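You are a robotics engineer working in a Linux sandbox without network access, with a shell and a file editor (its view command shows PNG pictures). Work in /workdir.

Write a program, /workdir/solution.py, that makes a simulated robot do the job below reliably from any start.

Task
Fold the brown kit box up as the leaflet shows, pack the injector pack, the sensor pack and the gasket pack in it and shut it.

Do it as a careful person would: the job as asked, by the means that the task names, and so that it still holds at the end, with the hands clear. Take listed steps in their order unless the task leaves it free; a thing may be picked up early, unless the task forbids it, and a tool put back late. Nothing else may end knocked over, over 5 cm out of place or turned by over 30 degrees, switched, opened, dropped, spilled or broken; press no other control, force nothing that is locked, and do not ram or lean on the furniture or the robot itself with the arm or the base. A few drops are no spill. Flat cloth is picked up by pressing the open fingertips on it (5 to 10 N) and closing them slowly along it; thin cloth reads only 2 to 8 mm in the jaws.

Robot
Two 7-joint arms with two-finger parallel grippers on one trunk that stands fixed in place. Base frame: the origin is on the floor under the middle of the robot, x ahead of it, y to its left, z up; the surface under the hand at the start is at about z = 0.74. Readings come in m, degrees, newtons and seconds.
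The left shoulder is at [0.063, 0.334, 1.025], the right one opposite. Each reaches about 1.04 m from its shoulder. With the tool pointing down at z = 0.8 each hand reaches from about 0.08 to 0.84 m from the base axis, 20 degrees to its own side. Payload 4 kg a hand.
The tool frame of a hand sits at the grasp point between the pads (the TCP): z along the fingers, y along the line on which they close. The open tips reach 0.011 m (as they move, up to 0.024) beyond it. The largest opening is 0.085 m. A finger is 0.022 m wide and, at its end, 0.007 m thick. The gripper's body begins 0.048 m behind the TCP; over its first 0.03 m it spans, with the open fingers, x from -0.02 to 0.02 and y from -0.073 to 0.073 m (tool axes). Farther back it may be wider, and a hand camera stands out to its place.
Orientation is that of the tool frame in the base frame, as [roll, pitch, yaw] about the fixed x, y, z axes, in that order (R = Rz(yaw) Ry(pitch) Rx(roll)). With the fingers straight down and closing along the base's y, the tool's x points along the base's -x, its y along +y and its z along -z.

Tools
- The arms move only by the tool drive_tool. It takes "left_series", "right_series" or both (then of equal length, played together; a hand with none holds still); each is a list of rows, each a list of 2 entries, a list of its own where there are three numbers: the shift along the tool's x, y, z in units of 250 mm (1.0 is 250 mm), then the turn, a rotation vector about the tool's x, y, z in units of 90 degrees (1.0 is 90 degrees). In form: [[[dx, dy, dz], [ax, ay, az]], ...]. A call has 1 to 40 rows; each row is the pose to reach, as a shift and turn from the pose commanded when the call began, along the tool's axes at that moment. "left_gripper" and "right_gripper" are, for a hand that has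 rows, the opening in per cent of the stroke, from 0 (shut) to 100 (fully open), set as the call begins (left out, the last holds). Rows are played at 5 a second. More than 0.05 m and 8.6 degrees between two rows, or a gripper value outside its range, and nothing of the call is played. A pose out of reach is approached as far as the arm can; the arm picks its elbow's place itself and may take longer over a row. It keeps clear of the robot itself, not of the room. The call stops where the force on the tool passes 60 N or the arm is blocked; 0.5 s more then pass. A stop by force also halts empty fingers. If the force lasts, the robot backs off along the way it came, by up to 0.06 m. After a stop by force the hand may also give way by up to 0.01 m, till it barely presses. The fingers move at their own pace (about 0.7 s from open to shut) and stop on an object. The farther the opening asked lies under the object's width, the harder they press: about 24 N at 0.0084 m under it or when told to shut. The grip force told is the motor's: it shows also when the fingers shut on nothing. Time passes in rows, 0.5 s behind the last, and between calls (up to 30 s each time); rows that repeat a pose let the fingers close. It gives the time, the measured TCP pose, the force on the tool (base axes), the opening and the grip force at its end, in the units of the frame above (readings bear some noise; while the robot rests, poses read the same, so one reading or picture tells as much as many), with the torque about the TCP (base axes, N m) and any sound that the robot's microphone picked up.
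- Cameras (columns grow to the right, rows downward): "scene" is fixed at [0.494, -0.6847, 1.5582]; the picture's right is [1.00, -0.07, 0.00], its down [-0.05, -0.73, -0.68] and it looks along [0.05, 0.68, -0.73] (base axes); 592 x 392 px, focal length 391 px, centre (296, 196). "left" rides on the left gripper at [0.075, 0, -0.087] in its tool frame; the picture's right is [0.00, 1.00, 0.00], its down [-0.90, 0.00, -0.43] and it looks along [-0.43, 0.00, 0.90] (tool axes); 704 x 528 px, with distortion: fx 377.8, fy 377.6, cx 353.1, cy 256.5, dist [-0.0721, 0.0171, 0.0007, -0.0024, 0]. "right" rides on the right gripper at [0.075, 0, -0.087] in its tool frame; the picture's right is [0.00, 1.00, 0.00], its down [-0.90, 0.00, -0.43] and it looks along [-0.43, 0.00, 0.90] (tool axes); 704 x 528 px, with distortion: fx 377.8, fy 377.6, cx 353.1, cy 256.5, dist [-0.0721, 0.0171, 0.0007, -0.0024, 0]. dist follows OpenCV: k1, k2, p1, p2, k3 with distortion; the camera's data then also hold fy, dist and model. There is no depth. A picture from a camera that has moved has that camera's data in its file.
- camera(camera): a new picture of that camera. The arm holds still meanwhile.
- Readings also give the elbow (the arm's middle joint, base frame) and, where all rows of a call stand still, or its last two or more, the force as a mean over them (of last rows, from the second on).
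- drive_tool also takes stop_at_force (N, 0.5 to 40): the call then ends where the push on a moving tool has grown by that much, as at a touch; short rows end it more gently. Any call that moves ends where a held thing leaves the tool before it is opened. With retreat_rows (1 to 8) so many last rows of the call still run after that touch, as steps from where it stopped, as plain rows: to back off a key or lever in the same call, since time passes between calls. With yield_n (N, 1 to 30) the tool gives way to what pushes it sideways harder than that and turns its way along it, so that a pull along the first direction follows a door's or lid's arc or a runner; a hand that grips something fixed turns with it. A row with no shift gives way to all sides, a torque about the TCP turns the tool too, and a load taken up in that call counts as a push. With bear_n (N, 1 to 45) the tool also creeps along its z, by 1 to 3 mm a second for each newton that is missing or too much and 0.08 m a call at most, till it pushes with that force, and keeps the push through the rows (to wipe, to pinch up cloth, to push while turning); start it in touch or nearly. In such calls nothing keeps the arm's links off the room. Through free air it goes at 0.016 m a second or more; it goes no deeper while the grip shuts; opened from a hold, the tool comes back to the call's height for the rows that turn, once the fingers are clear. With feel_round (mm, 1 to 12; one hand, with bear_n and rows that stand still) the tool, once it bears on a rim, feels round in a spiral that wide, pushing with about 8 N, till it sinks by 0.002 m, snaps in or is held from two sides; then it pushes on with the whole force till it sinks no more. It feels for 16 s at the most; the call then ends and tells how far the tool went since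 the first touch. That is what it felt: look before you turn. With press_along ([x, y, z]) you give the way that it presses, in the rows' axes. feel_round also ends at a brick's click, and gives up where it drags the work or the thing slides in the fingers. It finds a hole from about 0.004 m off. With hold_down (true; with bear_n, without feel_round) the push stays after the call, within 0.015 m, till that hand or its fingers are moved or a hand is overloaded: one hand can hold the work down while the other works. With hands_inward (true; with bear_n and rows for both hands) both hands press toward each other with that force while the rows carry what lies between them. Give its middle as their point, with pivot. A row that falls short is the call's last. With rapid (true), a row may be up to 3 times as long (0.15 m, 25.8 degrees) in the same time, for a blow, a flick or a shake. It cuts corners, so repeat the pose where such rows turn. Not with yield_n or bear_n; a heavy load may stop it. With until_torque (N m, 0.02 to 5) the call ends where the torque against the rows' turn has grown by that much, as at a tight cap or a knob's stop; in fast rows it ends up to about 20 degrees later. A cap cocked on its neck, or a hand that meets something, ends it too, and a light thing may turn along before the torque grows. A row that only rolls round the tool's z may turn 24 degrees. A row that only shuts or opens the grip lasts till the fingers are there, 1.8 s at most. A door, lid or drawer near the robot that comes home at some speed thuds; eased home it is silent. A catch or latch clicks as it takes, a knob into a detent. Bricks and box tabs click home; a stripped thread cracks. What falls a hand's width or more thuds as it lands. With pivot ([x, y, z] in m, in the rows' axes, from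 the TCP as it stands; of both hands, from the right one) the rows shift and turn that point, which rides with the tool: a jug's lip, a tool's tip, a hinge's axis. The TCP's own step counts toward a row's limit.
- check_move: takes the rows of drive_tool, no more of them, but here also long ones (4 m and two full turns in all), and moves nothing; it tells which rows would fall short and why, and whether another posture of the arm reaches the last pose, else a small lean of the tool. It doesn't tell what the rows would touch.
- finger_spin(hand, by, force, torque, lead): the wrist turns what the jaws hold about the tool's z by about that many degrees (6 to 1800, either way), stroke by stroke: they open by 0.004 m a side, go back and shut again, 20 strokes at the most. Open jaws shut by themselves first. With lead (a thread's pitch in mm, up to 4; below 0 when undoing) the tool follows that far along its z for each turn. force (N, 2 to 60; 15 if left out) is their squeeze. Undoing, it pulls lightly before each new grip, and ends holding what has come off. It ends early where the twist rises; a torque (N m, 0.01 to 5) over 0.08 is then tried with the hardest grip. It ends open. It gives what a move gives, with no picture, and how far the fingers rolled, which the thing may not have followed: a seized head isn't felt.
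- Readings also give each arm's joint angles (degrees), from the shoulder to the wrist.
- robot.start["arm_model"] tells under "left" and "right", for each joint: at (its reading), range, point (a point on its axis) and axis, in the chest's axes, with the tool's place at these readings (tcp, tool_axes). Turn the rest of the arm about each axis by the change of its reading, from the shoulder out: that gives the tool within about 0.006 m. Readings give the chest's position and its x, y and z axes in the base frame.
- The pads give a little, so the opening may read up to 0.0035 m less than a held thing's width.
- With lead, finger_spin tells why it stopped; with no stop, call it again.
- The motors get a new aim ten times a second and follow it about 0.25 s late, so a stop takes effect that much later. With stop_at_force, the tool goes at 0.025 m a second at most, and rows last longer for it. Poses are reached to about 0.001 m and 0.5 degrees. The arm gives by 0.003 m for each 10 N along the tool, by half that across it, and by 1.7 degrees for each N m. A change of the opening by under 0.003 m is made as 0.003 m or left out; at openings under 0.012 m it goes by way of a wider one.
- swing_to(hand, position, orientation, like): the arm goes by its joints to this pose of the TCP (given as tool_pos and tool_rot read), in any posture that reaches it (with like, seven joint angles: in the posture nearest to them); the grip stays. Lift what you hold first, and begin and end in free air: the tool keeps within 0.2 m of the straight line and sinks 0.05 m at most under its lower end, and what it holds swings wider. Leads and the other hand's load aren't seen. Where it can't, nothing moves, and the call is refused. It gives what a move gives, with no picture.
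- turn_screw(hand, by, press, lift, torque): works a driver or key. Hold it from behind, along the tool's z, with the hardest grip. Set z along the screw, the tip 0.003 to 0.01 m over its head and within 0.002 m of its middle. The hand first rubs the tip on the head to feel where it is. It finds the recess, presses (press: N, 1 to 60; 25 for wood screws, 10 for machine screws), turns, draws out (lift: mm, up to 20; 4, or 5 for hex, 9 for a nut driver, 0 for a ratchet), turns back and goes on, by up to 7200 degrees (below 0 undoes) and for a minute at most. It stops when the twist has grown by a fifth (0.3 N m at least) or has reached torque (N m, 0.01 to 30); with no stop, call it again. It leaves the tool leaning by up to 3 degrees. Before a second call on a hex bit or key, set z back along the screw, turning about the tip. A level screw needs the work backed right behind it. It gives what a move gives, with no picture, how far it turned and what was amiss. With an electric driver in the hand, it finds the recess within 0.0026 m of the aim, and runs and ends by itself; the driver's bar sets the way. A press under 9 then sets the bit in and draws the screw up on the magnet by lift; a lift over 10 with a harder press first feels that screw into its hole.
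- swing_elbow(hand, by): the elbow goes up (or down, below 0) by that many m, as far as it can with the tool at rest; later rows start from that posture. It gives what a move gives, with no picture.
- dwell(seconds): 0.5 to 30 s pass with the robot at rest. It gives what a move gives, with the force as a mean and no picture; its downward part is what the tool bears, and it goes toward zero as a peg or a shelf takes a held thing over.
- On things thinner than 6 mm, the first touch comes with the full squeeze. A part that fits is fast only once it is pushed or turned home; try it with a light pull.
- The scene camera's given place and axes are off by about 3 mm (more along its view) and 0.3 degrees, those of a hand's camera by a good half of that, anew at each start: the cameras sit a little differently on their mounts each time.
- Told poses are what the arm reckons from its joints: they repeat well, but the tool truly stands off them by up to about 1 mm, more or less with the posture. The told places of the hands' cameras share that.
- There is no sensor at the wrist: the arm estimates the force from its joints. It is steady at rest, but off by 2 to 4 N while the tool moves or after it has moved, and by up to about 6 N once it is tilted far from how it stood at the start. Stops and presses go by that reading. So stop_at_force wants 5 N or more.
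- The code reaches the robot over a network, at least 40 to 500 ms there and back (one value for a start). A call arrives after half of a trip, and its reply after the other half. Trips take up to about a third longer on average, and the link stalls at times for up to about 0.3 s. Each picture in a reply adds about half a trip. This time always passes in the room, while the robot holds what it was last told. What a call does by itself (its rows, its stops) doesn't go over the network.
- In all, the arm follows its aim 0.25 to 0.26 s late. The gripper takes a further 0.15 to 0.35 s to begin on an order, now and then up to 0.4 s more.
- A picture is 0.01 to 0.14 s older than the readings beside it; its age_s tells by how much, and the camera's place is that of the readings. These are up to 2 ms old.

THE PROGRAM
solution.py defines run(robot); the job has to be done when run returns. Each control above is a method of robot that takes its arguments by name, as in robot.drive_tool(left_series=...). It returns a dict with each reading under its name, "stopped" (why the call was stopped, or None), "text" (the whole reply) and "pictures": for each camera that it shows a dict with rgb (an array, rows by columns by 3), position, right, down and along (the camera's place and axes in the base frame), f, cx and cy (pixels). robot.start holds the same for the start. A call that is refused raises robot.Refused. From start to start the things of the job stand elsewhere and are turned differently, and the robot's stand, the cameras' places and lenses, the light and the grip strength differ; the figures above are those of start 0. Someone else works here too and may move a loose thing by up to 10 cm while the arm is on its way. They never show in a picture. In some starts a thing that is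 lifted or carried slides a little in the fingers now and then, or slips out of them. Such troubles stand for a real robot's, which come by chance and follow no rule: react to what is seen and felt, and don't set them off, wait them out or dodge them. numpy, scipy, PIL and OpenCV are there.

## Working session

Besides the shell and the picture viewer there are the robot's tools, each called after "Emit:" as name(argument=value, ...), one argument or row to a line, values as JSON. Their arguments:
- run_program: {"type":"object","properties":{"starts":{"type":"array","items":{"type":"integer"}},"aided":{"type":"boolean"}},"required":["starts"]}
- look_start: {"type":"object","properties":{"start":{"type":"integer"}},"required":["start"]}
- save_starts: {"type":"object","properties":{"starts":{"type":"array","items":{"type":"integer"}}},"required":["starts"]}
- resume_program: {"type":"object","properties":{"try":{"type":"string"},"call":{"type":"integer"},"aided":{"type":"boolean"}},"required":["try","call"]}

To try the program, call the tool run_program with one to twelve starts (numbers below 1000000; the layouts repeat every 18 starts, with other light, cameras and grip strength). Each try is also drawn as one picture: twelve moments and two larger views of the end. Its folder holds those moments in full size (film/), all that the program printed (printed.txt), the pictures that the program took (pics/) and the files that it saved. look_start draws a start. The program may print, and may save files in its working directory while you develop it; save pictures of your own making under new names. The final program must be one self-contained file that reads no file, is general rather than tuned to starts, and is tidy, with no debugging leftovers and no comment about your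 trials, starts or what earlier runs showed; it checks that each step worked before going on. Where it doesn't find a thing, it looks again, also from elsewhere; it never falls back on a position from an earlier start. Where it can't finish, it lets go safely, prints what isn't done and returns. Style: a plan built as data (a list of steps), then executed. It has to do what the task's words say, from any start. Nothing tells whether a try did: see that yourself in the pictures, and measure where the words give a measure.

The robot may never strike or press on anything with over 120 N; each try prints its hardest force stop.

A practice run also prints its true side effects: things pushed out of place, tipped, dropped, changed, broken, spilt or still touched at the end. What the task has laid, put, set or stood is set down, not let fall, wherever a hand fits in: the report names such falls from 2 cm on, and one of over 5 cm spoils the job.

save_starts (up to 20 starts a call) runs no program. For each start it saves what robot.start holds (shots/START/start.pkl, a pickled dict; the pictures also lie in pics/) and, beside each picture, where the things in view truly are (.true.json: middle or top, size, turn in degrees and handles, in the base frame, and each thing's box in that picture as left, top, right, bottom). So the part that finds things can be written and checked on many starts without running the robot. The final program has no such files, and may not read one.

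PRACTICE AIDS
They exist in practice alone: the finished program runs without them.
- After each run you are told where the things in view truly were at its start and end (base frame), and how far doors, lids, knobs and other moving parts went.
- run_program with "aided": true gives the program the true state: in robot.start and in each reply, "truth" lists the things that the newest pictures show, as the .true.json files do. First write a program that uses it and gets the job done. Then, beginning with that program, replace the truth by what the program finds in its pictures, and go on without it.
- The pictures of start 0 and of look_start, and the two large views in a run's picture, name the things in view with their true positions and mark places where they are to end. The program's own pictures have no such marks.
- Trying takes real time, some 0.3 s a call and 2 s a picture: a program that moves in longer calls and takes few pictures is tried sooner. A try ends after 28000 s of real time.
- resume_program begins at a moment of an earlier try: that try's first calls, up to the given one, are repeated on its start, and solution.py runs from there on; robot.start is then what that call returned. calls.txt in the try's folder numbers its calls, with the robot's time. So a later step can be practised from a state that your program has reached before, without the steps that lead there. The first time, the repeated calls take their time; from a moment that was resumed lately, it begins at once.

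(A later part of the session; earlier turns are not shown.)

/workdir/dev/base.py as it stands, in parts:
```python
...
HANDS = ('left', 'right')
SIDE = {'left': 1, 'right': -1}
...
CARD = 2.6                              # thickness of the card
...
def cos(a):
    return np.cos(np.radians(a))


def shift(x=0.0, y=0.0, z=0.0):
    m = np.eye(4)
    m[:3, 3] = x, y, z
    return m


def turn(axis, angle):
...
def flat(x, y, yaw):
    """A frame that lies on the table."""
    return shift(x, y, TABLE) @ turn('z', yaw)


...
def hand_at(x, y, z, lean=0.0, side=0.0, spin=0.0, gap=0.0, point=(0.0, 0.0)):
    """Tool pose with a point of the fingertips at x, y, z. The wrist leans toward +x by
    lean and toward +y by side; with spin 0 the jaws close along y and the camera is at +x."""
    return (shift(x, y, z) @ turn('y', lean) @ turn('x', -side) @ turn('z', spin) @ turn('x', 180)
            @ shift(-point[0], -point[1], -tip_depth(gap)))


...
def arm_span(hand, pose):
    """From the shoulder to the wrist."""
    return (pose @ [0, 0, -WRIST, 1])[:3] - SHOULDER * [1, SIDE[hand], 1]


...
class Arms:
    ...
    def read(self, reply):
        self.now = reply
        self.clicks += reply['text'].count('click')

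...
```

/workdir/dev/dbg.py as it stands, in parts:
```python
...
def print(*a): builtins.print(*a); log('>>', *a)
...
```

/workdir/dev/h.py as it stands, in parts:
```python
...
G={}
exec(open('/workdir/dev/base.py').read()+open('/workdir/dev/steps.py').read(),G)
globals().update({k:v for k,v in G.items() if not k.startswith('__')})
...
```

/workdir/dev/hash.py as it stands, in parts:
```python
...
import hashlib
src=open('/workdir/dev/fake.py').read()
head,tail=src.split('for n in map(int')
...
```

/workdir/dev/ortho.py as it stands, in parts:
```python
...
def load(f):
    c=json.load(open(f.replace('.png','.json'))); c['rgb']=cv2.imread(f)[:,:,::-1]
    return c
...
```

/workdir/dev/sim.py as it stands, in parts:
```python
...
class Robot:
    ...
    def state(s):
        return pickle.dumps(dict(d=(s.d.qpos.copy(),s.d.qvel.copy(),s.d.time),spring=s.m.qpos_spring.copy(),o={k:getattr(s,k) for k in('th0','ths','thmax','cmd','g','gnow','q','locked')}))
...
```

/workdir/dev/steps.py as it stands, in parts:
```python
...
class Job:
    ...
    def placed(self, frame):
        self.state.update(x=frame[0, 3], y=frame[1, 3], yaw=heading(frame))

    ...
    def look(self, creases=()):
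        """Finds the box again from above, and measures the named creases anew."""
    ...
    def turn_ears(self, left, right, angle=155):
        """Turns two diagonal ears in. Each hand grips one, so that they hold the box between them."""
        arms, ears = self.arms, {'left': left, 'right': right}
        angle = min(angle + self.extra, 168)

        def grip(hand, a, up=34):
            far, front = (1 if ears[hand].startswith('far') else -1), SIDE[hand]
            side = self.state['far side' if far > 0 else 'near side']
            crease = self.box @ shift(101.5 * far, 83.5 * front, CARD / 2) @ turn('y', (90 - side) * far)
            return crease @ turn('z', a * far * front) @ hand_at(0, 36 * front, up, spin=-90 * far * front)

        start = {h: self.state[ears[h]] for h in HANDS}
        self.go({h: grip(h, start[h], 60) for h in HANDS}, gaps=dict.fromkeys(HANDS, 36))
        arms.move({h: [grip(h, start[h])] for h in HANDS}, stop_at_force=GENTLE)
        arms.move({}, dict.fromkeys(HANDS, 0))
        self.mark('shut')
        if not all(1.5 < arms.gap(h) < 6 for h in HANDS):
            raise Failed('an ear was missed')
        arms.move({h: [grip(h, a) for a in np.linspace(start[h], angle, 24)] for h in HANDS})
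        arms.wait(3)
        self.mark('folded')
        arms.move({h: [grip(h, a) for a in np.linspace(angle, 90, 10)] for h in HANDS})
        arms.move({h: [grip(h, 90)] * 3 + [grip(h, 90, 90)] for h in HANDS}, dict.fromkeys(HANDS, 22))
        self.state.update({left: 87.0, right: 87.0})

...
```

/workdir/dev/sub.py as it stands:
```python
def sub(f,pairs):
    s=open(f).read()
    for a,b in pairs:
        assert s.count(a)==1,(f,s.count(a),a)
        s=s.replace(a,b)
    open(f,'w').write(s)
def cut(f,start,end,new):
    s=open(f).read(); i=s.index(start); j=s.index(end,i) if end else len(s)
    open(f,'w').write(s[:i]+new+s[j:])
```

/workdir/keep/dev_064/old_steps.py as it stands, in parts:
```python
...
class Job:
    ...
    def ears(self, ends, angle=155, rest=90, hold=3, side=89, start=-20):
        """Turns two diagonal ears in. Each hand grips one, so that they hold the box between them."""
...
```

Emit:
run_program(
  starts=[118,300,301,302,303,304,305],
)

```text
start 118: the program ran to its end; ended at 610 s after 252 calls; force stops 0; side effects: none; picture: runs/071_start118/film.png
truly, at the start (base frame, m): brown kit box middle [0.569, 0.06, 0.741], turned -177.0 degrees; injector pack middle [0.703, 0.377, 0.753], turned 29.0 degrees; brown kit box inside top [0.569, 0.058, 0.743], turned -177.0 degrees; sensor pack middle [0.554, 0.41, 0.753], turned -2.0 degrees; gasket pack middle [0.678, -0.412, 0.75], turned -141.0 degrees; brown kit box right back ear middle [0.446, -0.059, 0.741], turned to 0.0 degrees (shut 90.0, open 0.0); brown kit box right lid wing middle [0.462, -0.17, 0.741], turned to 0.0 degrees (shut 90.0, open 0.0); brown kit box inner wall middle [0.56, 0.232, 0.741], turned to -0.0 degrees (shut 90.0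, open 0.0); brown kit box back wall middle [0.574, -0.053, 0.741], turned to -0.0 degrees (shut 90.0, open 0.0); brown kit box right front ear middle [0.435, 0.166, 0.741], turned to -0.0 degrees (shut 90.0, open 0.0); brown kit box wall top middle [0.562, 0.203, 0.741], turned to -0.0 degrees (shut 90.0, open 0.0); brown kit box right side middle [0.441, 0.054, 0.741], turned to 0.0 degrees (shut 90.0, open 0.0); brown kit box lid middle [0.579, -0.161, 0.741], turned to 0.0 degrees (shut 90.0, open 0.0); brown kit box front wall middle [0.563, 0.173, 0.741], turned to -0.0 degrees (shut 90.0, open 0.0); brown kit box lid flap middle [0.585, -0.265, 0.741], turned to 0.0 degrees (shut 90.0, open 0.0); brown kit box left front ear middle [0.691, 0.178, 0.741], turned to -0.0 degrees (shut 90.0, open 0.0)
truly, at the end (base frame, m): brown kit box middle [0.483, 0.061, 0.741], turned 179.0 degrees; brown kit box wall top middle [0.484, 0.145, 0.795], turned to 88.2 degrees (shut 90.0, open 0.0); brown kit box back wall middle [0.482, -0.027, 0.768], turned to 87.6 degrees (shut 90.0, open 0.0); brown kit box left back ear middle [0.554, -0.023, 0.768], turned to 89.5 degrees (shut 90.0, open 0.0); brown kit box lid flap middle [0.484, 0.136, 0.772], turned to 87.3 degrees (shut 90.0, open 0.0); brown kit box front wall middle [0.484, 0.148, 0.768], turned to 89.5 degrees (shut 90.0, open 0.0); brown kit box inner wall middle [0.484, 0.141, 0.769], turned to 91.0 degrees (shut 90.0, open 0.0); brown kit box lid middle [0.483, 0.054, 0.794], turned to 92.4 degrees (shut 90.0, open 0.0); brown kit box left front ear middle [0.556, 0.144, 0.768], turned to 89.6 degrees (shut 90.0, open 0.0); brown kit box left lid wing middle [0.579, 0.056, 0.774], turned to 92.6 degrees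 (shut 90.0, open 0.0); brown kit box left side middle [0.585, 0.06, 0.768], turned to 89.4 degrees (shut 90.0, open 0.0); brown kit box right lid wing middle [0.388, 0.058, 0.774], turned to 95.7 degrees (shut 90.0, open 0.0); brown kit box right side middle [0.381, 0.062, 0.768], turned to 89.4 degrees (shut 90.0, open 0.0)
truly, parts that move: brown kit box right back ear turns from 90 (shut) to 0 (open) degrees: 0 at the start, -48.4 to 150 on the way, 89.5 at the end; brown kit box right lid wing turns from 90 (shut) to 0 (open) degrees: 0 at the start, 0 to 167.7 on the way, 95.7 at the end; brown kit box inner wall turns from 90 (shut) to 0 (open) degrees: -0 at the start, -0 to 104.9 on the way, 91 at the end; brown kit box back wall turns from 90 (shut) to 0 (open) degrees: -0 at the start, -0.2 to 90.5 on the way, 87.6 at the end; brown kit box right front ear turns from 90 (shut) to 0 (open) degrees: -0 at the start, -48.4 to 152.8 on the way, 89.6 at the end; brown kit box wall top turns from 90 (shut) to 0 (open) degrees: -0 at the start, -0 to 98 on the way, 88.2 at the end; brown kit box right side turns from 90 (shut) to 0 (open) degrees: 0 at the start, 0 to 151.9 on the way, 89.4 at the end; brown kit box lid turns from 90 (shut) to 0 (open) degrees: 0 at the start, -2 to 92.4 on the way, 92.4 at the end
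The box is folded, packed and shut.

start 300: the program ran to its end; ended at 700 s after 278 calls; force stops 0; side effects: none; picture: runs/071_start300/film.png
truly, at the start (base frame, m): brown kit box middle [0.624, 0.131, 0.741], turned 176.0 degrees; injector pack middle [0.844, 0.421, 0.753], turned -167.0 degrees; brown kit box inside top [0.624, 0.13, 0.743], turned 176.0 degrees; sensor pack middle [0.659, 0.431, 0.753], turned -175.0 degrees; gasket pack middle [0.825, -0.277, 0.75], turned -11.0 degrees; brown kit box right front ear middle [0.503, 0.252, 0.741], turned to -0.0 degrees (shut 90.0, open 0.0); brown kit box inner wall middle [0.635, 0.303, 0.741], turned to -0.0 degrees (shut 90.0, open 0.0); brown kit box wall top middle [0.633, 0.274, 0.741], turned to -0.0 degrees (shut 90.0, open 0.0); brown kit box right lid wing middle [0.491, -0.085, 0.741], turned to 0.0 degrees (shut 90.0, open 0.0); brown kit box front wall middle [0.631, 0.244, 0.741], turned to -0.0 degrees (shut 90.0, open 0.0); brown kit box right side middle [0.496, 0.14, 0.741], turned to 0.0 degrees (shut 90.0, open 0.0); brown kit box right back ear middle [0.488, 0.028, 0.741], turned to 0.0 degrees (shut 90.0, open 0.0); brown kit box lid middle [0.609, -0.09, 0.741], turned to 0.0 degrees (shut 90.0, open 0.0); brown kit box lid flap middle [0.602, -0.193, 0.741], turned to 0.0 degrees (shut 90.0, open 0.0); brown kit box back wall middle [0.616, 0.018, 0.741], turned to -0.0 degrees (shut 90.0, open 0.0); brown kit box left front ear middle [0.759, 0.235, 0.741], turned to -0.0 degrees (shut 90.0, open 0.0)
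truly, at the end (base frame, m): brown kit box middle [0.532, 0.056, 0.741], turned 179.0 degrees; brown kit box wall top middle [0.533, 0.139, 0.795], turned to 87.1 degrees (shut 90.0, open 0.0); brown kit box back wall middle [0.531, -0.032, 0.768], turned to 87.7 degrees (shut 90.0, open 0.0); brown kit box left back ear middle [0.604, -0.028, 0.768], turned to 89.5 degrees (shut 90.0, open 0.0); brown kit box lid flap middle [0.533, 0.131, 0.77], turned to 86.8 degrees (shut 90.0, open 0.0); brown kit box front wall middle [0.533, 0.143, 0.768], turned to 89.5 degrees (shut 90.0, open 0.0); brown kit box inner wall middle [0.533, 0.136, 0.769], turned to 92.2 degrees (shut 90.0, open 0.0); brown kit box lid middle [0.532, 0.049, 0.793], turned to 93.0 degrees (shut 90.0, open 0.0); brown kit box left front ear middle [0.606, 0.138, 0.768], turned to 89.6 degrees (shut 90.0, open 0.0); brown kit box left lid wing middle [0.627, 0.051, 0.773], turned to 94.7 degrees (shut 90.0, open 0.0); brown kit box left side middle [0.634, 0.055, 0.768], turned to 89.4 degrees (shut 90.0, open 0.0); brown kit box right lid wing middle [0.438, 0.053, 0.773], turned to 97.4 degrees (shut 90.0, open 0.0); brown kit box right side middle [0.43, 0.057, 0.768], turned to 89.4 degrees (shut 90.0, open 0.0)
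truly, parts that move: brown kit box right front ear turns from 90 (shut) to 0 (open) degrees: -0 at the start, -41.6 to 151.9 on the way, 89.6 at the end; brown kit box inner wall turns from 90 (shut) to 0 (open) degrees: -0 at the start, -0 to 110.2 on the way, 92.2 at the end; brown kit box wall top turns from 90 (shut) to 0 (open) degrees: -0 at the start, -0 to 98.5 on the way, 87.1 at the end; brown kit box right lid wing turns from 90 (shut) to 0 (open) degrees: 0 at the start, 0 to 169.8 on the way, 97.4 at the end; brown kit box front wall turns from 90 (shut) to 0 (open) degrees: -0 at the start, -0 to 90.5 on the way, 89.5 at the end; brown kit box right side turns from 90 (shut) to 0 (open) degrees: 0 at the start, 0 to 150.1 on the way, 89.4 at the end; brown kit box right back ear turns from 90 (shut) to 0 (open) degrees: 0 at the start, -41.6 to 152 on the way, 89.5 at the end; brown kit box lid turns from 90 (shut) to 0 (open) degrees: 0 at the start, -2.1 to 93 on the way, 93 at the end
The box is folded, packed and shut.

start 301: the program ran to its end; ended at 667 s after 283 calls; force stops 0; side effects: none; picture: runs/071_start301/film.png
truly, at the start (base frame, m): brown kit box middle [0.514, 0.023, 0.741], turned -180.0 degrees; injector pack middle [0.642, 0.372, 0.753], turned -21.0 degrees; brown kit box inside top [0.514, 0.021, 0.743], turned -180.0 degrees; sensor pack middle [0.492, 0.326, 0.753], turned 121.0 degrees; gasket pack middle [0.668, -0.435, 0.75], turned -153.0 degrees; brown kit box lid middle [0.514, -0.198, 0.741], turned to 0.0 degrees (shut 90.0, open 0.0); brown kit box back wall middle [0.514, -0.09, 0.741], turned to -0.0 degrees (shut 90.0, open 0.0); brown kit box lid flap middle [0.514,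 -0.302, 0.741], turned to 0.0 degrees (shut 90.0, open 0.0); brown kit box right lid wing middle [0.396, -0.202, 0.741], turned to 0.0 degrees (shut 90.0, open 0.0); brown kit box left lid wing middle [0.632, -0.201, 0.741], turned to 0.0 degrees (shut 90.0, open 0.0); brown kit box right back ear middle [0.386, -0.09, 0.741], turned to 0.0 degrees (shut 90.0, open 0.0); brown kit box left back ear middle [0.642, -0.089, 0.741], turned to 0.0 degrees (shut 90.0, open 0.0); brown kit box inner wall middle [0.513, 0.196, 0.741], turned to -0.0 degrees (shut 90.0, open 0.0); brown kit box wall top middle [0.513, 0.166, 0.741], turned to -0.0 degrees (shut 90.0, open 0.0); brown kit box front wall middle [0.513, 0.136, 0.741], turned to -0.0 degrees (shut 90.0, open 0.0); brown kit box right front ear middle [0.385, 0.136, 0.741], turned to -0.0 degrees (shut 90.0, open 0.0)
truly, at the end (base frame, m): brown kit box middle [0.482, 0.066, 0.741], turned 179.0 degrees; brown kit box wall top middle [0.483, 0.149, 0.795], turned to 86.1 degrees (shut 90.0, open 0.0); brown kit box back wall middle [0.481, -0.022, 0.768], turned to 87.7 degrees (shut 90.0, open 0.0); brown kit box left back ear middle [0.553, -0.018, 0.768], turned to 89.5 degrees (shut 90.0, open 0.0); brown kit box lid flap middle [0.483, 0.141, 0.771], turned to 86.8 degrees (shut 90.0, open 0.0); brown kit box front wall middle [0.483, 0.153, 0.768], turned to 89.5 degrees (shut 90.0, open 0.0); brown kit box inner wall middle [0.483, 0.146, 0.769], turned to 93.1 degrees (shut 90.0, open 0.0); brown kit box lid middle [0.482, 0.059, 0.794], turned to 93.0 degrees (shut 90.0, open 0.0); brown kit box left front ear middle [0.555, 0.149, 0.768], turned to 89.6 degrees (shut 90.0, open 0.0); brown kit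 box left lid wing middle [0.577, 0.061, 0.773], turned to 94.5 degrees (shut 90.0, open 0.0); brown kit box left side middle [0.584, 0.065, 0.768], turned to 89.7 degrees (shut 90.0, open 0.0); brown kit box right lid wing middle [0.387, 0.063, 0.773], turned to 96.5 degrees (shut 90.0, open 0.0); brown kit box right side middle [0.38, 0.067, 0.768], turned to 90.0 degrees (shut 90.0, open 0.0); kit box leaflet middle [0.873, -0.155, 0.873], turned -103.0 degrees
truly, parts that move: brown kit box lid turns from 90 (shut) to 0 (open) degrees: 0 at the start, -2.1 to 93 on the way, 93 at the end; brown kit box back wall turns from 90 (shut) to 0 (open) degrees: -0 at the start, -0 to 90.5 on the way, 87.7 at the end; brown kit box lid flap turns from 90 (shut) to 0 (open) degrees: 0 at the start, 0 to 111.2 on the way, 86.8 at the end; brown kit box right lid wing turns from 90 (shut) to 0 (open) degrees: 0 at the start, 0 to 168.3 on the way, 96.5 at the end; brown kit box left lid wing turns from 90 (shut) to 0 (open) degrees: 0 at the start, 0 to 164.7 on the way, 94.5 at the end; brown kit box right back ear turns from 90 (shut) to 0 (open) degrees: 0 at the start, -60.6 to 151.7 on the way, 89.5 at the end; brown kit box left back ear turns from 90 (shut) to 0 (open) degrees: 0 at the start, -47.3 to 152.1 on the way, 89.5 at the end; brown kit box inner wall turns from 90 (shut) to 0 (open) degrees: -0 at the start, -0 to 110.5 on the way, 93.1 at the end
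The box is folded, packed and shut.

start 302: the program ran to its end; ended at 667 s after 274 calls; force stops 0; side effects: none; picture: runs/071_start302/film.png
truly, at the start (base frame, m): brown kit box middle [0.514, 0.023, 0.741], turned 163.0 degrees; injector pack middle [0.661, 0.278, 0.753], turned 102.0 degrees; brown kit box inside top [0.513, 0.022, 0.743], turned 163.0 degrees; sensor pack middle [0.422, 0.33, 0.753], turned -122.0 degrees; gasket pack middle [0.623, -0.529, 0.75], turned -31.0 degrees; brown kit box lid middle [0.447, -0.188, 0.741], turned to 0.0 degrees (shut 90.0, open 0.0); brown kit box left lid wing middle [0.558, -0.226, 0.741], turned to 0.0 degrees (shut 90.0, open 0.0); brown kit box inner wall middle [0.565, 0.188, 0.741], turned to -0.0 degrees (shut 90.0, open 0.0); brown kit box lid flap middle [0.416, -0.287, 0.741], turned to 0.0 degrees (shut 90.0, open 0.0); brown kit box right front ear middle [0.425, 0.169, 0.741], turned to -0.0 degrees (shut 90.0, open 0.0); brown kit box wall top middle [0.557, 0.16, 0.741], turned to -0.0 degrees (shut 90.0, open 0.0); brown kit box front wall middle [0.548, 0.131, 0.741], turned to -0.0 degrees (shut 90.0, open 0.0); brown kit box back wall middle [0.48, -0.085, 0.741], turned to -0.0 degrees (shut 90.0, open 0.0); brown kit box left back ear middle [0.602, -0.123, 0.741], turned to 0.0 degrees (shut 90.0, open 0.0); brown kit box right lid wing middle [0.334, -0.156, 0.741], turned to 0.0 degrees (shut 90.0, open 0.0); brown kit box right side middle [0.391, 0.062, 0.741], turned to 0.0 degrees (shut 90.0, open 0.0)
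truly, at the end (base frame, m): brown kit box middle [0.483, 0.063, 0.741], turned -180.0 degrees; brown kit box wall top middle [0.483, 0.147, 0.795], turned to 87.7 degrees (shut 90.0, open 0.0); brown kit box back wall middle [0.483, -0.025, 0.768], turned to 87.7 degrees (shut 90.0, open 0.0); brown kit box left back ear middle [0.556, -0.02, 0.768], turned to 89.5 degrees (shut 90.0, open 0.0); brown kit box lid flap middle [0.483, 0.138, 0.77], turned to 86.8 degrees (shut 90.0, open 0.0); brown kit box front wall middle [0.483, 0.15, 0.768], turned to 89.5 degrees (shut 90.0, open 0.0); brown kit box inner wall middle [0.483, 0.143, 0.769], turned to 91.5 degrees (shut 90.0, open 0.0); brown kit box lid middle [0.483, 0.056, 0.794], turned to 93.0 degrees (shut 90.0, open 0.0); brown kit box left front ear middle [0.555, 0.147, 0.768], turned to 89.6 degrees (shut 90.0, open 0.0); brown kit box left lid wing middle [0.578, 0.06, 0.773], turned to 95.4 degrees (shut 90.0, open 0.0); brown kit box left side middle [0.585, 0.064, 0.768], turned to 89.8 degrees (shut 90.0, open 0.0); brown kit box right lid wing middle [0.388, 0.059, 0.773], turned to 95.7 degrees (shut 90.0, open 0.0); brown kit box right side middle [0.381, 0.063, 0.768], turned to 89.8 degrees (shut 90.0, open 0.0)
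truly, parts that move: brown kit box lid turns from 90 (shut) to 0 (open) degrees: 0 at the start, -1.8 to 93 on the way, 93 at the end; brown kit box left lid wing turns from 90 (shut) to 0 (open) degrees: 0 at the start, 0 to 166.1 on the way, 95.4 at the end; brown kit box inner wall turns from 90 (shut) to 0 (open) degrees: -0 at the start, -0 to 110 on the way, 91.5 at the end; brown kit box lid flap turns from 90 (shut) to 0 (open) degrees: 0 at the start, 0 to 107.3 on the way, 86.8 at the end; brown kit box right front ear turns from 90 (shut) to 0 (open) degrees: -0 at the start, -45.1 to 151.9 on the way, 89.6 at the end; brown kit box wall top turns from 90 (shut) to 0 (open) degrees: -0 at the start, -0 to 98.5 on the way, 87.7 at the end; brown kit box front wall turns from 90 (shut) to 0 (open) degrees: -0 at the start, -0 to 90.5 on the way, 89.5 at the end; brown kit box back wall turns from 90 (shut) to 0 (open) degrees: -0 at the start, -0.1 to 90.5 on the way, 87.7 at the end
The box is folded, packed and shut.

start 303: the program ran to its end; ended at 378 s after 194 calls; force stops 0; side effects: none; picture: runs/071_start303/film.png
truly, at the start (base frame, m): brown kit box middle [0.594, -0.007, 0.741], turned 170.0 degrees; injector pack middle [0.678, 0.3, 0.753], turned 11.0 degrees; brown kit box inside top [0.593, -0.009, 0.743], turned 170.0 degrees; sensor pack middle [0.579, 0.276, 0.753], turned 84.0 degrees; gasket pack middle [0.762, -0.393, 0.75], turned 130.0 degrees; brown kit box lid middle [0.554, -0.225, 0.741], turned to 0.0 degrees (shut 90.0, open 0.0); brown kit box right lid wing middle [0.437, -0.207, 0.741], turned to 0.0 degrees (shut 90.0, open 0.0); brown kit box right front ear middle [0.488, 0.127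, 0.741], turned to -0.0 degrees (shut 90.0, open 0.0); brown kit box lid flap middle [0.535, -0.326, 0.741], turned to 0.0 degrees (shut 90.0, open 0.0); brown kit box back wall middle [0.573, -0.118, 0.741], turned to -0.0 degrees (shut 90.0, open 0.0); brown kit box right back ear middle [0.447, -0.095, 0.741], turned to 0.0 degrees (shut 90.0, open 0.0); brown kit box inner wall middle [0.625, 0.163, 0.741], turned to -0.0 degrees (shut 90.0, open 0.0); brown kit box wall top middle [0.62, 0.134, 0.741], turned to -0.0 degrees (shut 90.0, open 0.0); brown kit box left lid wing middle [0.669, -0.249, 0.741], turned to 0.0 degrees (shut 90.0, open 0.0); brown kit box front wall middle [0.614, 0.104, 0.741], turned to -0.0 degrees (shut 90.0, open 0.0); brown kit box left back ear middle [0.699, -0.141, 0.741], turned to 0.0 degrees (shut 90.0, open 0.0)
truly, at the end (base frame, m): brown kit box middle [0.579, 0.09, 0.742], turned -180.0 degrees; injector pack middle [0.667, 0.44, 0.753], turned 0.0 degrees; brown kit box inside top [0.579, 0.088, 0.743], turned -180.0 degrees; sensor pack middle [0.542, 0.44, 0.753], turned 180.0 degrees; gasket pack middle [0.762, -0.393, 0.75], turned 130.0 degrees; brown kit box right front ear middle [0.499, 0.177, 0.774], turned to 80.0 degrees (shut 90.0, open 0.0); brown kit box left back ear middle [0.659, 0.002, 0.774], turned to 79.8 degrees (shut 90.0, open 0.0); brown kit box right side middle [0.471, 0.089, 0.767], turned to 76.5 degrees (shut 90.0, open 0.0); brown kit box right back ear middle [0.463, -0.022, 0.765], turned to -18.4 degrees (shut 90.0, open 0.0); brown kit box back wall middle [0.58, -0.024, 0.741], turned to -0.0 degrees (shut 90.0, open 0.0); brown kit box left side middle [0.687, 0.09, 0.767],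 turned to 76.3 degrees (shut 90.0, open 0.0); brown kit box front wall middle [0.578, 0.203, 0.742], turned to 0.1 degrees (shut 90.0, open 0.0); brown kit box wall top middle [0.578, 0.233, 0.742], turned to 0.4 degrees (shut 90.0, open 0.0); brown kit box inner wall middle [0.578, 0.262, 0.742], turned to 0.3 degrees (shut 90.0, open 0.0); brown kit box lid middle [0.58, -0.132, 0.741], turned to 0.0 degrees (shut 90.0, open 0.0); brown kit box right lid wing middle [0.463, -0.136, 0.742], turned to 0.2 degrees (shut 90.0, open 0.0)
truly, parts that move: brown kit box lid turns from 90 (shut) to 0 (open) degrees: 0 at the start, 0 to 0.3 on the way, 0 at the end; brown kit box right lid wing turns from 90 (shut) to 0 (open) degrees: 0 at the start, 0 to 0.2 on the way, 0.2 at the end; brown kit box right front ear turns from 90 (shut) to 0 (open) degrees: -0 at the start, -42.6 to 151.6 on the way, 80 at the end; brown kit box lid flap turns from 90 (shut) to 0 (open) degrees: 0 at the start, 0 to 0.5 on the way, 0.5 at the end; brown kit box back wall turns from 90 (shut) to 0 (open) degrees: -0 at the start, -0.5 to -0 on the way, -0 at the end; brown kit box right back ear turns from 90 (shut) to 0 (open) degrees: 0 at the start, -42.6 to 0 on the way, -18.4 at the end; brown kit box inner wall turns from 90 (shut) to 0 (open) degrees: -0 at the start, -0 to 0.4 on the way, 0.3 at the end; brown kit box wall top turns from 90 (shut) to 0 (open) degrees: -0 at the start, -0 to 0.5 on the way, 0.4 at the end
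fold the far side up: stopped in row 6 (left hand): the held thing left the tool; the commanded pose is now the measured one
turn two ears in: a pose was out of reach
turn two ears in: a pose was out of reach
turn two ears in: a pose was out of reach
turn two ears in: a pose was out of reach
turn two ears in: a pose was out of reach
turn two ears in: a pose was out of reach
Stopped (turn two ears in). Not done: turn two ears in; turn the other ears in; fold the front wall up; roll the inner wall in; take the front as locked; fold the back wall up; fold the far wing in; fold the near wing in; fold the tuck flap in; pack the injector pack; pack the sensor pack; pack the gasket pack; shut the lid

start 304: the program ran to its end; ended at 656 s after 289 calls; force stops 0; side effects: none; picture: runs/071_start304/film.png
truly, at the start (base frame, m): brown kit box middle [0.621, 0.118, 0.741], turned 161.0 degrees; injector pack middle [0.747, 0.383, 0.753], turned -87.0 degrees; brown kit box inside top [0.62, 0.116, 0.743], turned 161.0 degrees; sensor pack middle [0.535, 0.399, 0.753], turned -93.0 degrees; gasket pack middle [0.649, -0.419, 0.75], turned 96.0 degrees; brown kit box right front ear middle [0.538, 0.267, 0.741], turned to -0.0 degrees (shut 90.0, open 0.0); brown kit box right side middle [0.5, 0.161, 0.741], turned to 0.0 degrees (shut 90.0, open 0.0); brown kit box wall top middle [0.669, 0.253, 0.741], turned to -0.0 degrees (shut 90.0, open 0.0); brown kit box inner wall middle [0.678, 0.281, 0.741], turned to -0.0 degrees (shut 90.0, open 0.0); brown kit box front wall middle [0.659, 0.225, 0.741], turned to -0.0 degrees (shut 90.0, open 0.0); brown kit box right lid wing middle [0.435, -0.055, 0.741], turned to 0.0 degrees (shut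 90.0, open 0.0); brown kit box lid flap middle [0.513, -0.188, 0.741], turned to 0.0 degrees (shut 90.0, open 0.0); brown kit box lid middle [0.547, -0.091, 0.741], turned to 0.0 degrees (shut 90.0, open 0.0); brown kit box right back ear middle [0.463, 0.055, 0.741], turned to 0.0 degrees (shut 90.0, open 0.0); brown kit box back wall middle [0.583, 0.011, 0.741], turned to -0.0 degrees (shut 90.0, open 0.0); brown kit box left lid wing middle [0.657, -0.133, 0.741], turned to 0.0 degrees (shut 90.0, open 0.0)
truly, at the end (base frame, m): brown kit box middle [0.532, 0.058, 0.741], turned 180.0 degrees; brown kit box wall top middle [0.532, 0.142, 0.795], turned to 85.6 degrees (shut 90.0, open 0.0); brown kit box back wall middle [0.532, -0.029, 0.768], turned to 87.6 degrees (shut 90.0, open 0.0); brown kit box left back ear middle [0.604, -0.025, 0.768], turned to 89.5 degrees (shut 90.0, open 0.0); brown kit box lid flap middle [0.532, 0.134, 0.772], turned to 87.4 degrees (shut 90.0, open 0.0); brown kit box front wall middle [0.532, 0.145, 0.768], turned to 89.5 degrees (shut 90.0, open 0.0); brown kit box inner wall middle [0.532, 0.138, 0.769], turned to 93.6 degrees (shut 90.0, open 0.0); brown kit box lid middle [0.532, 0.051, 0.794], turned to 92.3 degrees (shut 90.0, open 0.0); brown kit box left front ear middle [0.604, 0.142, 0.768], turned to 89.6 degrees (shut 90.0, open 0.0); brown kit box left lid wing middle [0.627, 0.055, 0.774], turned to 94.8 degrees (shut 90.0, open 0.0); brown kit box left side middle [0.633, 0.058, 0.768], turned to 89.3 degrees (shut 90.0, open 0.0); brown kit box right lid wing middle [0.437, 0.055, 0.774], turned to 95.8 degrees (shut 90.0, open 0.0); brown kit box right side middle [0.43, 0.059, 0.768], turned to 89.3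 degrees (shut 90.0, open 0.0); kit box leaflet middle [0.899, -0.004, 0.873], turned -92.0 degrees
truly, parts that move: brown kit box right front ear turns from 90 (shut) to 0 (open) degrees: -0 at the start, -43.5 to 151.4 on the way, 89.6 at the end; brown kit box right side turns from 90 (shut) to 0 (open) degrees: 0 at the start, 0 to 150.6 on the way, 89.3 at the end; brown kit box wall top turns from 90 (shut) to 0 (open) degrees: -0 at the start, -0 to 98.5 on the way, 85.6 at the end; brown kit box inner wall turns from 90 (shut) to 0 (open) degrees: -0 at the start, -0 to 110.1 on the way, 93.6 at the end; brown kit box front wall turns from 90 (shut) to 0 (open) degrees: -0 at the start, -0 to 90.5 on the way, 89.5 at the end; brown kit box right lid wing turns from 90 (shut) to 0 (open) degrees: 0 at the start, 0 to 167.4 on the way, 95.8 at the end; brown kit box lid flap turns from 90 (shut) to 0 (open) degrees: 0 at the start, 0 to 109.6 on the way, 87.4 at the end; brown kit box lid turns from 90 (shut) to 0 (open) degrees: 0 at the start, -2.1 to 92.3 on the way, 92.3 at the end
The box is folded, packed and shut.

start 305: the program ran to its end; ended at 596 s after 261 calls; force stops 0; side effects: none; picture: runs/071_start305/film.png
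truly, at the start (base frame, m): brown kit box middle [0.584, 0.077, 0.741], turned 174.0 degrees; injector pack middle [0.759, 0.408, 0.753], turned 119.0 degrees; brown kit box inside top [0.584, 0.076, 0.743], turned 174.0 degrees; sensor pack middle [0.477, 0.366, 0.753], turned 114.0 degrees; gasket pack middle [0.516, -0.369, 0.75], turned 131.0 degrees; brown kit box inner wall middle [0.603, 0.249, 0.741], turned to -0.0 degrees (shut 90.0, open 0.0); brown kit box right front ear middle [0.469, 0.203, 0.741], turned to -0.0 degrees (shut 90.0, open 0.0); brown kit box wall top middle [0.6, 0.22, 0.741], turned to -0.0 degrees (shut 90.0, open 0.0); brown kit box front wall middle [0.596, 0.19, 0.741], turned to -0.0 degrees (shut 90.0, open 0.0); brown kit box right lid wing middle [0.443, -0.133, 0.741], turned to 0.0 degrees (shut 90.0, open 0.0); brown kit box right back ear middle [0.445, -0.021, 0.741], turned to 0.0 degrees (shut 90.0, open 0.0); brown kit box lid middle [0.561, -0.143, 0.741], turned to 0.0 degrees (shut 90.0, open 0.0); brown kit box back wall middle [0.572, -0.035, 0.741], turned to -0.0 degrees (shut 90.0, open 0.0); brown kit box right side middle [0.457, 0.091, 0.741], turned to 0.0 degrees (shut 90.0, open 0.0); brown kit box lid flap middle [0.55, -0.245, 0.741], turned to 0.0 degrees (shut 90.0, open 0.0); brown kit box left front ear middle [0.724, 0.176, 0.741], turned to -0.0 degrees (shut 90.0, open 0.0)
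truly, at the end (base frame, m): brown kit box middle [0.483, 0.062, 0.741], turned 180.0 degrees; brown kit box wall top middle [0.483, 0.146, 0.795], turned to 88.0 degrees (shut 90.0, open 0.0); brown kit box back wall middle [0.482, -0.026, 0.768], turned to 87.7 degrees (shut 90.0, open 0.0); brown kit box left back ear middle [0.554, -0.022, 0.768], turned to 89.5 degrees (shut 90.0, open 0.0); brown kit box front wall middle [0.483, 0.149, 0.768], turned to 89.5 degrees (shut 90.0, open 0.0); brown kit box inner wall middle [0.483, 0.142, 0.769], turned to 91.2 degrees (shut 90.0, open 0.0); brown kit box lid flap middle [0.483, 0.137, 0.769], turned to 86.3 degrees (shut 90.0, open 0.0); brown kit box lid middle [0.483, 0.055, 0.793], turned to 93.4 degrees (shut 90.0, open 0.0); brown kit box left front ear middle [0.555, 0.145, 0.768], turned to 89.6 degrees (shut 90.0, open 0.0); brown kit box left lid wing middle [0.578, 0.057, 0.772], turned to 94.6 degrees (shut 90.0, open 0.0); brown kit box left side middle [0.584, 0.061, 0.768], turned to 89.9 degrees (shut 90.0, open 0.0); brown kit box right lid wing middle [0.387, 0.059, 0.772], turned to 94.6 degrees (shut 90.0, open 0.0); brown kit box right side middle [0.381, 0.063, 0.768], turned to 89.9 degrees (shut 90.0, open 0.0); kit box leaflet middle [0.886, 0.104, 0.873], turned -109.0 degrees
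truly, parts that move: brown kit box inner wall turns from 90 (shut) to 0 (open) degrees: -0 at the start, -0 to 109.8 on the way, 91.2 at the end; brown kit box right front ear turns from 90 (shut) to 0 (open) degrees: -0 at the start, -57.7 to 151.3 on the way, 89.6 at the end; brown kit box wall top turns from 90 (shut) to 0 (open) degrees: -0 at the start, -0 to 98.4 on the way, 88 at the end; brown kit box front wall turns from 90 (shut) to 0 (open) degrees: -0 at the start, -0 to 90.5 on the way, 89.5 at the end; brown kit box right lid wing turns from 90 (shut) to 0 (open) degrees: 0 at the start, 0 to 165.6 on the way, 94.6 at the end; brown kit box right back ear turns from 90 (shut) to 0 (open) degrees: 0 at the start, -57.7 to 152.7 on the way, 89.5 at the end; brown kit box lid turns from 90 (shut) to 0 (open) degrees: 0 at the start, -2.2 to 93.4 on the way, 93.4 at the end; brown kit box back wall turns from 90 (shut) to 0 (open) degrees: -0 at the start, -0.1 to 90.5 on the way, 87.7 at the end
The box is folded, packed and shut.
```

```bash
cd /workdir; sed -n '60,135p' runs/071_start303/calls.txt | awk '{printf "%s:%s:%s ",$1,$2,substr($4,1,5)}'; echo; cat > /tmp/t13.py <<'E'
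exec(open('/tmp/h.py').read())
box=flat(579,90,0)
def grip(hand,ear,side,a,up=34):
    far, front = (1 if ear.startswith('far') else -1), SIDE[hand]
    crease = box @ shift(101.5 * far, 83.5 * front, CARD / 2) @ turn('y', (90 - side) * far)
    return crease @ turn('z', a * far * front) @ hand_at(0, 36 * front, up, spin=-90 * far * front)
for hand,ear in (('left','near front'),('right','far back'),('left','far front'),('right','near back')):
  for side in (90,83,76):
    print(hand,ear,side,[(a,up,int(np.linalg.norm(arm_span(hand,grip(hand,ear,side,a,up))))) for a,up in ((-22,60),(-22,34),(30,34),(90,34),(155,34),(90,90))])
E
python3 /tmp/t13.py; grep -h -A9 "^== turn two" runs/068_start123/log.txt | grep -v STATE | cut -c1-200
```

```text
60:104.8:camer 61:105.2:camer 62:106.5:swing 63:107.8:swing 64:110.4:drive 65:110.7:camer 66:111.1:camer 67:116.1:drive 68:116.4:camer 69:117.8:drive 70:118.0:camer 71:120.0:drive 72:122.5:drive 73:122.8:camer 74:126.8:drive 75:129.2:drive 76:131.8:drive 77:135.4:drive 78:135.7:camer 79:136.1:camer 80:138.3:swing 81:139.6:swing 82:143.3:drive 83:147.2:drive 84:150.1:drive 85:150.3:camer 86:150.8:camer 87:152.0:swing 88:153.6:swing 89:158.5:drive 90:162.6:drive 91:165.3:drive 92:165.6:camer 93:166.1:camer 94:168.3:swing 95:172.1:drive 96:174.3:drive 97:176.8:drive 98:177.1:camer 99:177.6:camer 100:184.0:drive 101:186.8:drive 102:190.2:drive 103:191.1:drive 104:192.1:drive 105:193.1:drive 106:198.8:dwell 107:201.6:drive 108:202.5:drive 109:207.1:drive 110:207.4:camer 111:207.8:camer 112:213.2:drive 113:216.8:drive 114:219.5:drive 115:219.8:camer 116:220.2:camer 117:225.9:drive 118:230.7:drive 119:231.7:drive 120:232.6:drive 121:233.6:drive 122:239.4:dwell 123:242.2:drive 124:245.9:drive 125:246.2:camer 126:246.6:camer 127:253.4:drive 128:255.2:drive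 129:256.8:drive 130:262.9:drive 131:264.9:drive 132:266.7:drive 133:268.5:drive 134:269.9:drive 135:271.6:drive 
left near front 90 [(-22, 60, 433), (-22, 34, 428), (30, 34, 458), (90, 34, 484), (155, 34, 477), (90, 90, 497)]
left near front 83 [(-22, 60, 389), (-22, 34, 386), (30, 34, 416), (90, 34, 444), (155, 34, 438), (90, 90, 451)]
left near front 76 [(-22, 60, 344), (-22, 34, 344), (30, 34, 374), (90, 34, 403), (155, 34, 398), (90, 90, 405)]
right far back 90 [(-22, 60, 709), (-22, 34, 706), (30, 34, 679), (90, 34, 678), (155, 34, 712), (90, 90, 687)]
right far back 83 [(-22, 60, 751), (-22, 34, 745), (30, 34, 718), (90, 34, 717), (155, 34, 750), (90, 90, 731)]
right far back 76 [(-22, 60, 792), (-22, 34, 784), (30, 34, 757), (90, 34, 756), (155, 34, 788), (90, 90, 775)]
left far front 90 [(-22, 60, 652), (-22, 34, 648), (30, 34, 618), (90, 34, 608), (155, 34, 637), (90, 90, 618)]
left far front 83 [(-22, 60, 697), (-22, 34, 691), (30, 34, 661), (90, 34, 651), (155, 34, 679), (90, 90, 667)]
left far front 76 [(-22, 60, 741), (-22, 34, 732), (30, 34, 703), (90, 34, 693), (155, 34, 720), (90, 90, 714)]
right near back 90 [(-22, 60, 516), (-22, 34, 511), (30, 34, 537), (90, 34, 570), (155, 34, 574), (90, 90, 580)]
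right near back 83 [(-22, 60, 479), (-22, 34, 476), (30, 34, 502), (90, 34, 536), (155, 34, 542), (90, 90, 542)]
right near back 76 [(-22, 60, 443), (-22, 34, 443), (30, 34, 468), (90, 34, 502), (155, 34, 510), (90, 90, 504)]
== turn two ears in #96 t=193 edge=452.0
  shut   #99 t=204 FBE=-15 FS=86 NBE=-20 NFE=-21 NS=89 box [ 0.4 -1.1] -0.6 tilt 0 l[1 0 1]g2.9 r[-1  1  1]g2.9
  folded #101 t=213 FBE=152 FFE=-15 FS=86 NBE=-20 NFE=152 NS=88 box [0.4 0.9] -1.6 tilt 0 l[5 2 1]g3.3 r[-8 -1  1]g3.3
  fit    #107 t=224 0.92 at (134,90,1.5) err (1.3,1.1,0.5) FS=87/86 NS=89/88 FFE=-15/-15 FBE=89/88 NFE=90/88 NBE=-21/-20 [1.2s]
== turn the other ears in #107 t=224 edge=452.0
  shut   #110 t=233 FFE=-15 FS=87 NBE=-22 NFE=88 NS=89 box [ 0.7 -1.1] 0.5 tilt 0 l[1 1 1]g2.9 r[-4 -1  0]g2.9
  folded #112 t=242 FBE=88 FFE=153 FS=87 NBE=150 NFE=88 NS=88 box [2.7 0.8] 2.5 tilt 0 l[-4  6  1]g3.3 r[ 3 -5  0]g3.3
  fit    #117 t=250 0.93 at (137,91,2.3) err (0.3,0.8,0.3) FS=87/87 NS=89/88 FFE=91/88 FBE=89/88 NFE=90/88 NBE=88/87 [1.3s]
```

View /workdir/runs/071_start303/film.png

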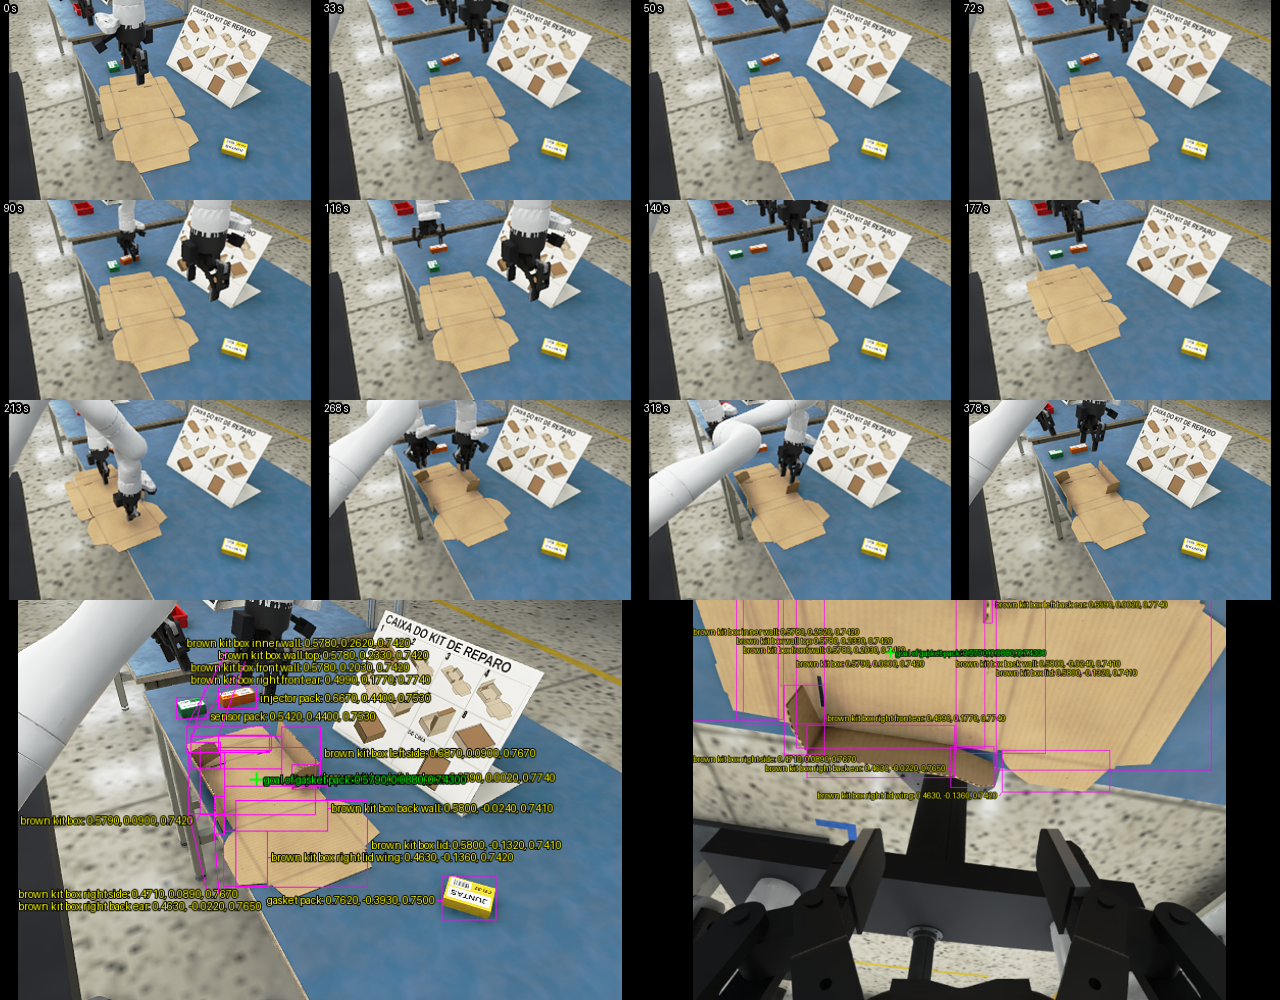

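```bash
cd /workdir; python3 - <<'E'
exec(open('/workdir/dev/sub.py').read())
sub('/workdir/dev/steps.py',[
('''        """Turns two diagonal ears in. Each hand grips one, so that they hold the box between them."""''',
 '''        """Turns two diagonal ears in. Each hand grips one and sets its side upright, so that they hold the box between them."""'''),
('''        def grip(hand, a, up=34):
            far, front = (1 if ears[hand].startswith('far') else -1), SIDE[hand]
            side = self.state['far side' if far > 0 else 'near side']
            crease = self.box @ shift(101.5 * far, 83.5 * front, CARD / 2) @ turn('y', (90 - side) * far)
''','''        def grip(hand, a, up=34, sag=0):
            far, front = (1 if ears[hand].startswith('far') else -1), SIDE[hand]
            out = sag * up * cos(self.state['far side' if far > 0 else 'near side'])
            crease = self.box @ shift((101.5 + out) * far, 83.5 * front, CARD / 2)
'''),
("grip(h, start[h], 60) for h","grip(h, start[h], 60, 1) for h"),
("[grip(h, start[h])] for h","[grip(h, start[h], sag=1)] for h"),
])
E
cat dev/fake.py
```

```text
"""Dry run with the IK model."""
__name__='x'
exec(open('/workdir/dev/ev.py').read())
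EDGES=json.load(open('/workdir/dev/edges.json'))
class V:
    axes=np.eye(3)
    def bare(s,x,y,r): return all(np.linalg.norm(f[:2,3]-(x,y))>r+40 for f in W['packs'].values())
Arms.view=lambda s,h:V()
W={}
def find_edge(v): return W['edge']
def find_box(v,e,st,scanned=(),refined=()): return {**st,'fit':1,'z':0,'lid slope':st['back wall']+st['lid']}
def find_held(v,p,x): return x
def find_pack(v,e,p,t=0): return W['packs'][[n for n in PACKS if PACKS[n] is p][0]]
def _search(s): s.state.update(W['box']); return True
Job.search=_search; np.linalg.lstsq=lambda *a,**k:(np.zeros(8),[0])
_sd=Job.set_down
def sd(s,name,way,pose,room):
    _sd(s,name,way,pose,room); W['packs'][name]=lying(PACKS[name],pose[0,3],pose[1,3],0); W['log'].append(f'{name[:3]}>{pose[:2,3]}')
Job.set_down=sd
_co=Job.carry_out
def co(s,step):
    R.gaps=[]; r=s.arms.robot; r.trace={h:[] for h in HANDS}; r.poses={h:[] for h in HANDS}; _co(s,step); s.state.update(AFTER.get(step.title,{}))
    if R.gaps and min(R.gaps)[0]<float(os.environ.get('CL',20)): print(f'\n    {step.title}: clear {min(R.gaps)[0]:.0f}',*min(R.gaps)[1:],end='')
    for h in HANDS:
        T=np.array(r.trace[h])
        if len(T):
            D=[np.linalg.norm(arm_span(h,p)) for p in r.poses[h]]
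            if T[:,5].min()<0 or T[:,7].max()>1.5 or T[:,8].max()>35 or abs(T[:,6]).max()>172 or max(D)>728 or min(D)<252:
                print(f'    {step.title} {h}: j6>{T[:,5].min():.0f} j7 {abs(T[:,6]).max():.0f} err {T[:,7].max():.0f} dq {T[:,8].max():.0f} at',T[T[:,8].argmax(),:7],f'd[{min(D):.0f},{max(D):.0f}]')
Job.carry_out=co
for n in map(int,sys.argv[1:] or range(18)):
    T={}
    for f in glob.glob(f'/workdir/shots/{n}/pics/*.true.json'):
        d=json.load(open(f)); T.update({t['name']:t for t in (d if isinstance(d,list) else d['things'])})
    c=T['brown kit box']; W.update(log=[],edge=round(EDGES[str(n)]/50)*50+3,box=dict(x=c['centre'][0]*1000,y=c['centre'][1]*1000,yaw=c['yaw']%360-180),packs={k:lying(PACKS[k],T[k]['centre'][0]*1000,T[k]['centre'][1]*1000,T[k]['yaw']) for k in PACKS})
    st=pickle.load(open(f'/workdir/shots/{n}/start.pkl','rb'))
    r=R({h:st[h+'_joint angles'] for h in HANDS}); print('---',n,'edge',W['edge'],end=' '); run(r); print(f'   t={r.t:.0f} calls={r.calls}',*W['log'])
```

```bash
cd /workdir; python3 -c "
import json;print({k:round(v) for k,v in json.load(open('dev/edges.json')).items()})"; grep -n "^AFTER" -A3 dev/ev.py | cut -c1-400; python3 - <<'E'
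s=open('/workdir/dev/fake.py').read()
s=s.replace("for n in map(int,sys.argv[1:] or range(18)):","""DX,DY,DA=map(float,os.environ['P'].split())
_b=Job.bring
def b(s,inset,*ys):
    _b(s,inset,*ys); s.placed(flat(s.edge+inset+DX*max(5,inset/15)*.9,np.interp(s.edge,(300,450),ys)+DY*13,DA*2))
    r=s.arms.robot; s.look(); r.trace={h:[] for h in HANDS}; r.poses={h:[] for h in HANDS}
Job.bring=b
for n in map(int,sys.argv[1:] or range(18)):""").replace("max(D)>728 or min(D)<252","max(D)>724 or min(D)<256")
open('/workdir/dev/fake_tol.py','w').write(s)
E
python3 dev/mk.py final
(for p in "1 1 1" "1 -1 -1" "1 1 -1" "1 -1 1"; do echo "P $p"; P="$p" CL=15 python3 dev/fake_tol.py 15 2>&1 | cut -c1-170; done) > /tmp/o.txt & for p in "-1 1 1" "-1 -1 -1" "-1 1 -1" "-1 -1 1"; do echo "P $p"; P="$p" CL=15 python3 dev/fake_tol.py 4 2>&1 | cut -c1-170; done; wait; cat /tmp/o.txt
```

```text
{'0': 400, '1': 352, '2': 352, '3': 402, '4': 298, '5': 350, '6': 302, '7': 450, '8': 402, '9': 400, '10': 354, '11': 352, '12': 398, '13': 352, '14': 388, '15': 450, '16': 400, '17': 398}
5:AFTER={'fold the far side up':{'far side':90,'far front ear':-22,'far back ear':-22},'fold the far wing in':{'far wing':96},
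6- 'fold the near side up':{'near side':91,'near front ear':-35,'near back ear':-35},'fold the near wing in':{'near wing':97},
7- 'turn two ears in':{'near front ear':88,'far back ear':88},'turn the other ears in':{'far front ear':88,'near back ear':88},
8- 'fold the tuck flap in':{'flap':60},'fold the front wall up':{'front wall':50,'wall top':56,'inner wall':23},
1283 lines
P -1 1 1
--- 4 edge 303 The box is folded, packed and shut.
   t=528 calls=186 sen>[388. 440.] inj>[405.  32.] sen>[383.  98.] gas>[469.  92.]
P -1 -1 -1
--- 4 edge 303 The box is folded, packed and shut.
   t=531 calls=187 sen>[388. 440.] inj>[401.   8.] sen>[384.  75.] gas>[469.  63.]
P -1 1 -1
--- 4 edge 303 The box is folded, packed and shut.
   t=528 calls=186 sen>[388. 440.] inj>[401.  34.] sen>[384. 101.] gas>[469.  89.]
P -1 -1 1
--- 4 edge 303 The box is folded, packed and shut.
   t=539 calls=189 sen>[388. 440.] inj>[405.   6.] sen>[383.  72.] gas>[469.  66.]
P 1 1 1
--- 15 edge 453     turn two ears in right: j6>75 j7 94 err 0 dq 8 at [ 33.  79.  13.  11. -12.  91. -94.] d[693,731]
    pack the gasket pack right: j6>70 j7 43 err 4 dq 128 at [  22.   84.  118.    2. -137.   90.  -19.] d[537,738]
The box is folded, packed and shut.
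   t=565 calls=200 inj>[688. 440.] sen>[563. 440.] inj>[571.   3.] sen>[548.  69.] gas>[634.  63.]
P 1 -1 -1
--- 15 edge 453 The box is folded, packed and shut.
   t=558 calls=198 inj>[688. 440.] sen>[563. 440.] inj>[567. -22.] sen>[549.  45.] gas>[635.  33.]
P 1 1 -1
--- 15 edge 453     turn two ears in right: j6>72 j7 96 err 0 dq 8 at [ 34.  75.  15.  19. -15.  86. -96.] d[684,725]
    pack the gasket pack right: j6>69 j7 43 err 1 dq 8 at [ 21.  70.  -7.  25.  -7.  78. -24.] d[680,726]
The box is folded, packed and shut.
   t=555 calls=196 inj>[688. 440.] sen>[563. 440.] inj>[567.   4.] sen>[549.  71.] gas>[635.  59.]
P 1 -1 1
--- 15 edge 453     pack the gasket pack right: j6>69 j7 43 err 1 dq 14 at [ 20.  70.  -5.  25.  -9.  80. -18.] d[679,730]
The box is folded, packed and shut.
   t=557 calls=198 inj>[688. 440.] sen>[563. 440.] inj>[571. -23.] sen>[548.  43.] gas>[634.  37.]
```

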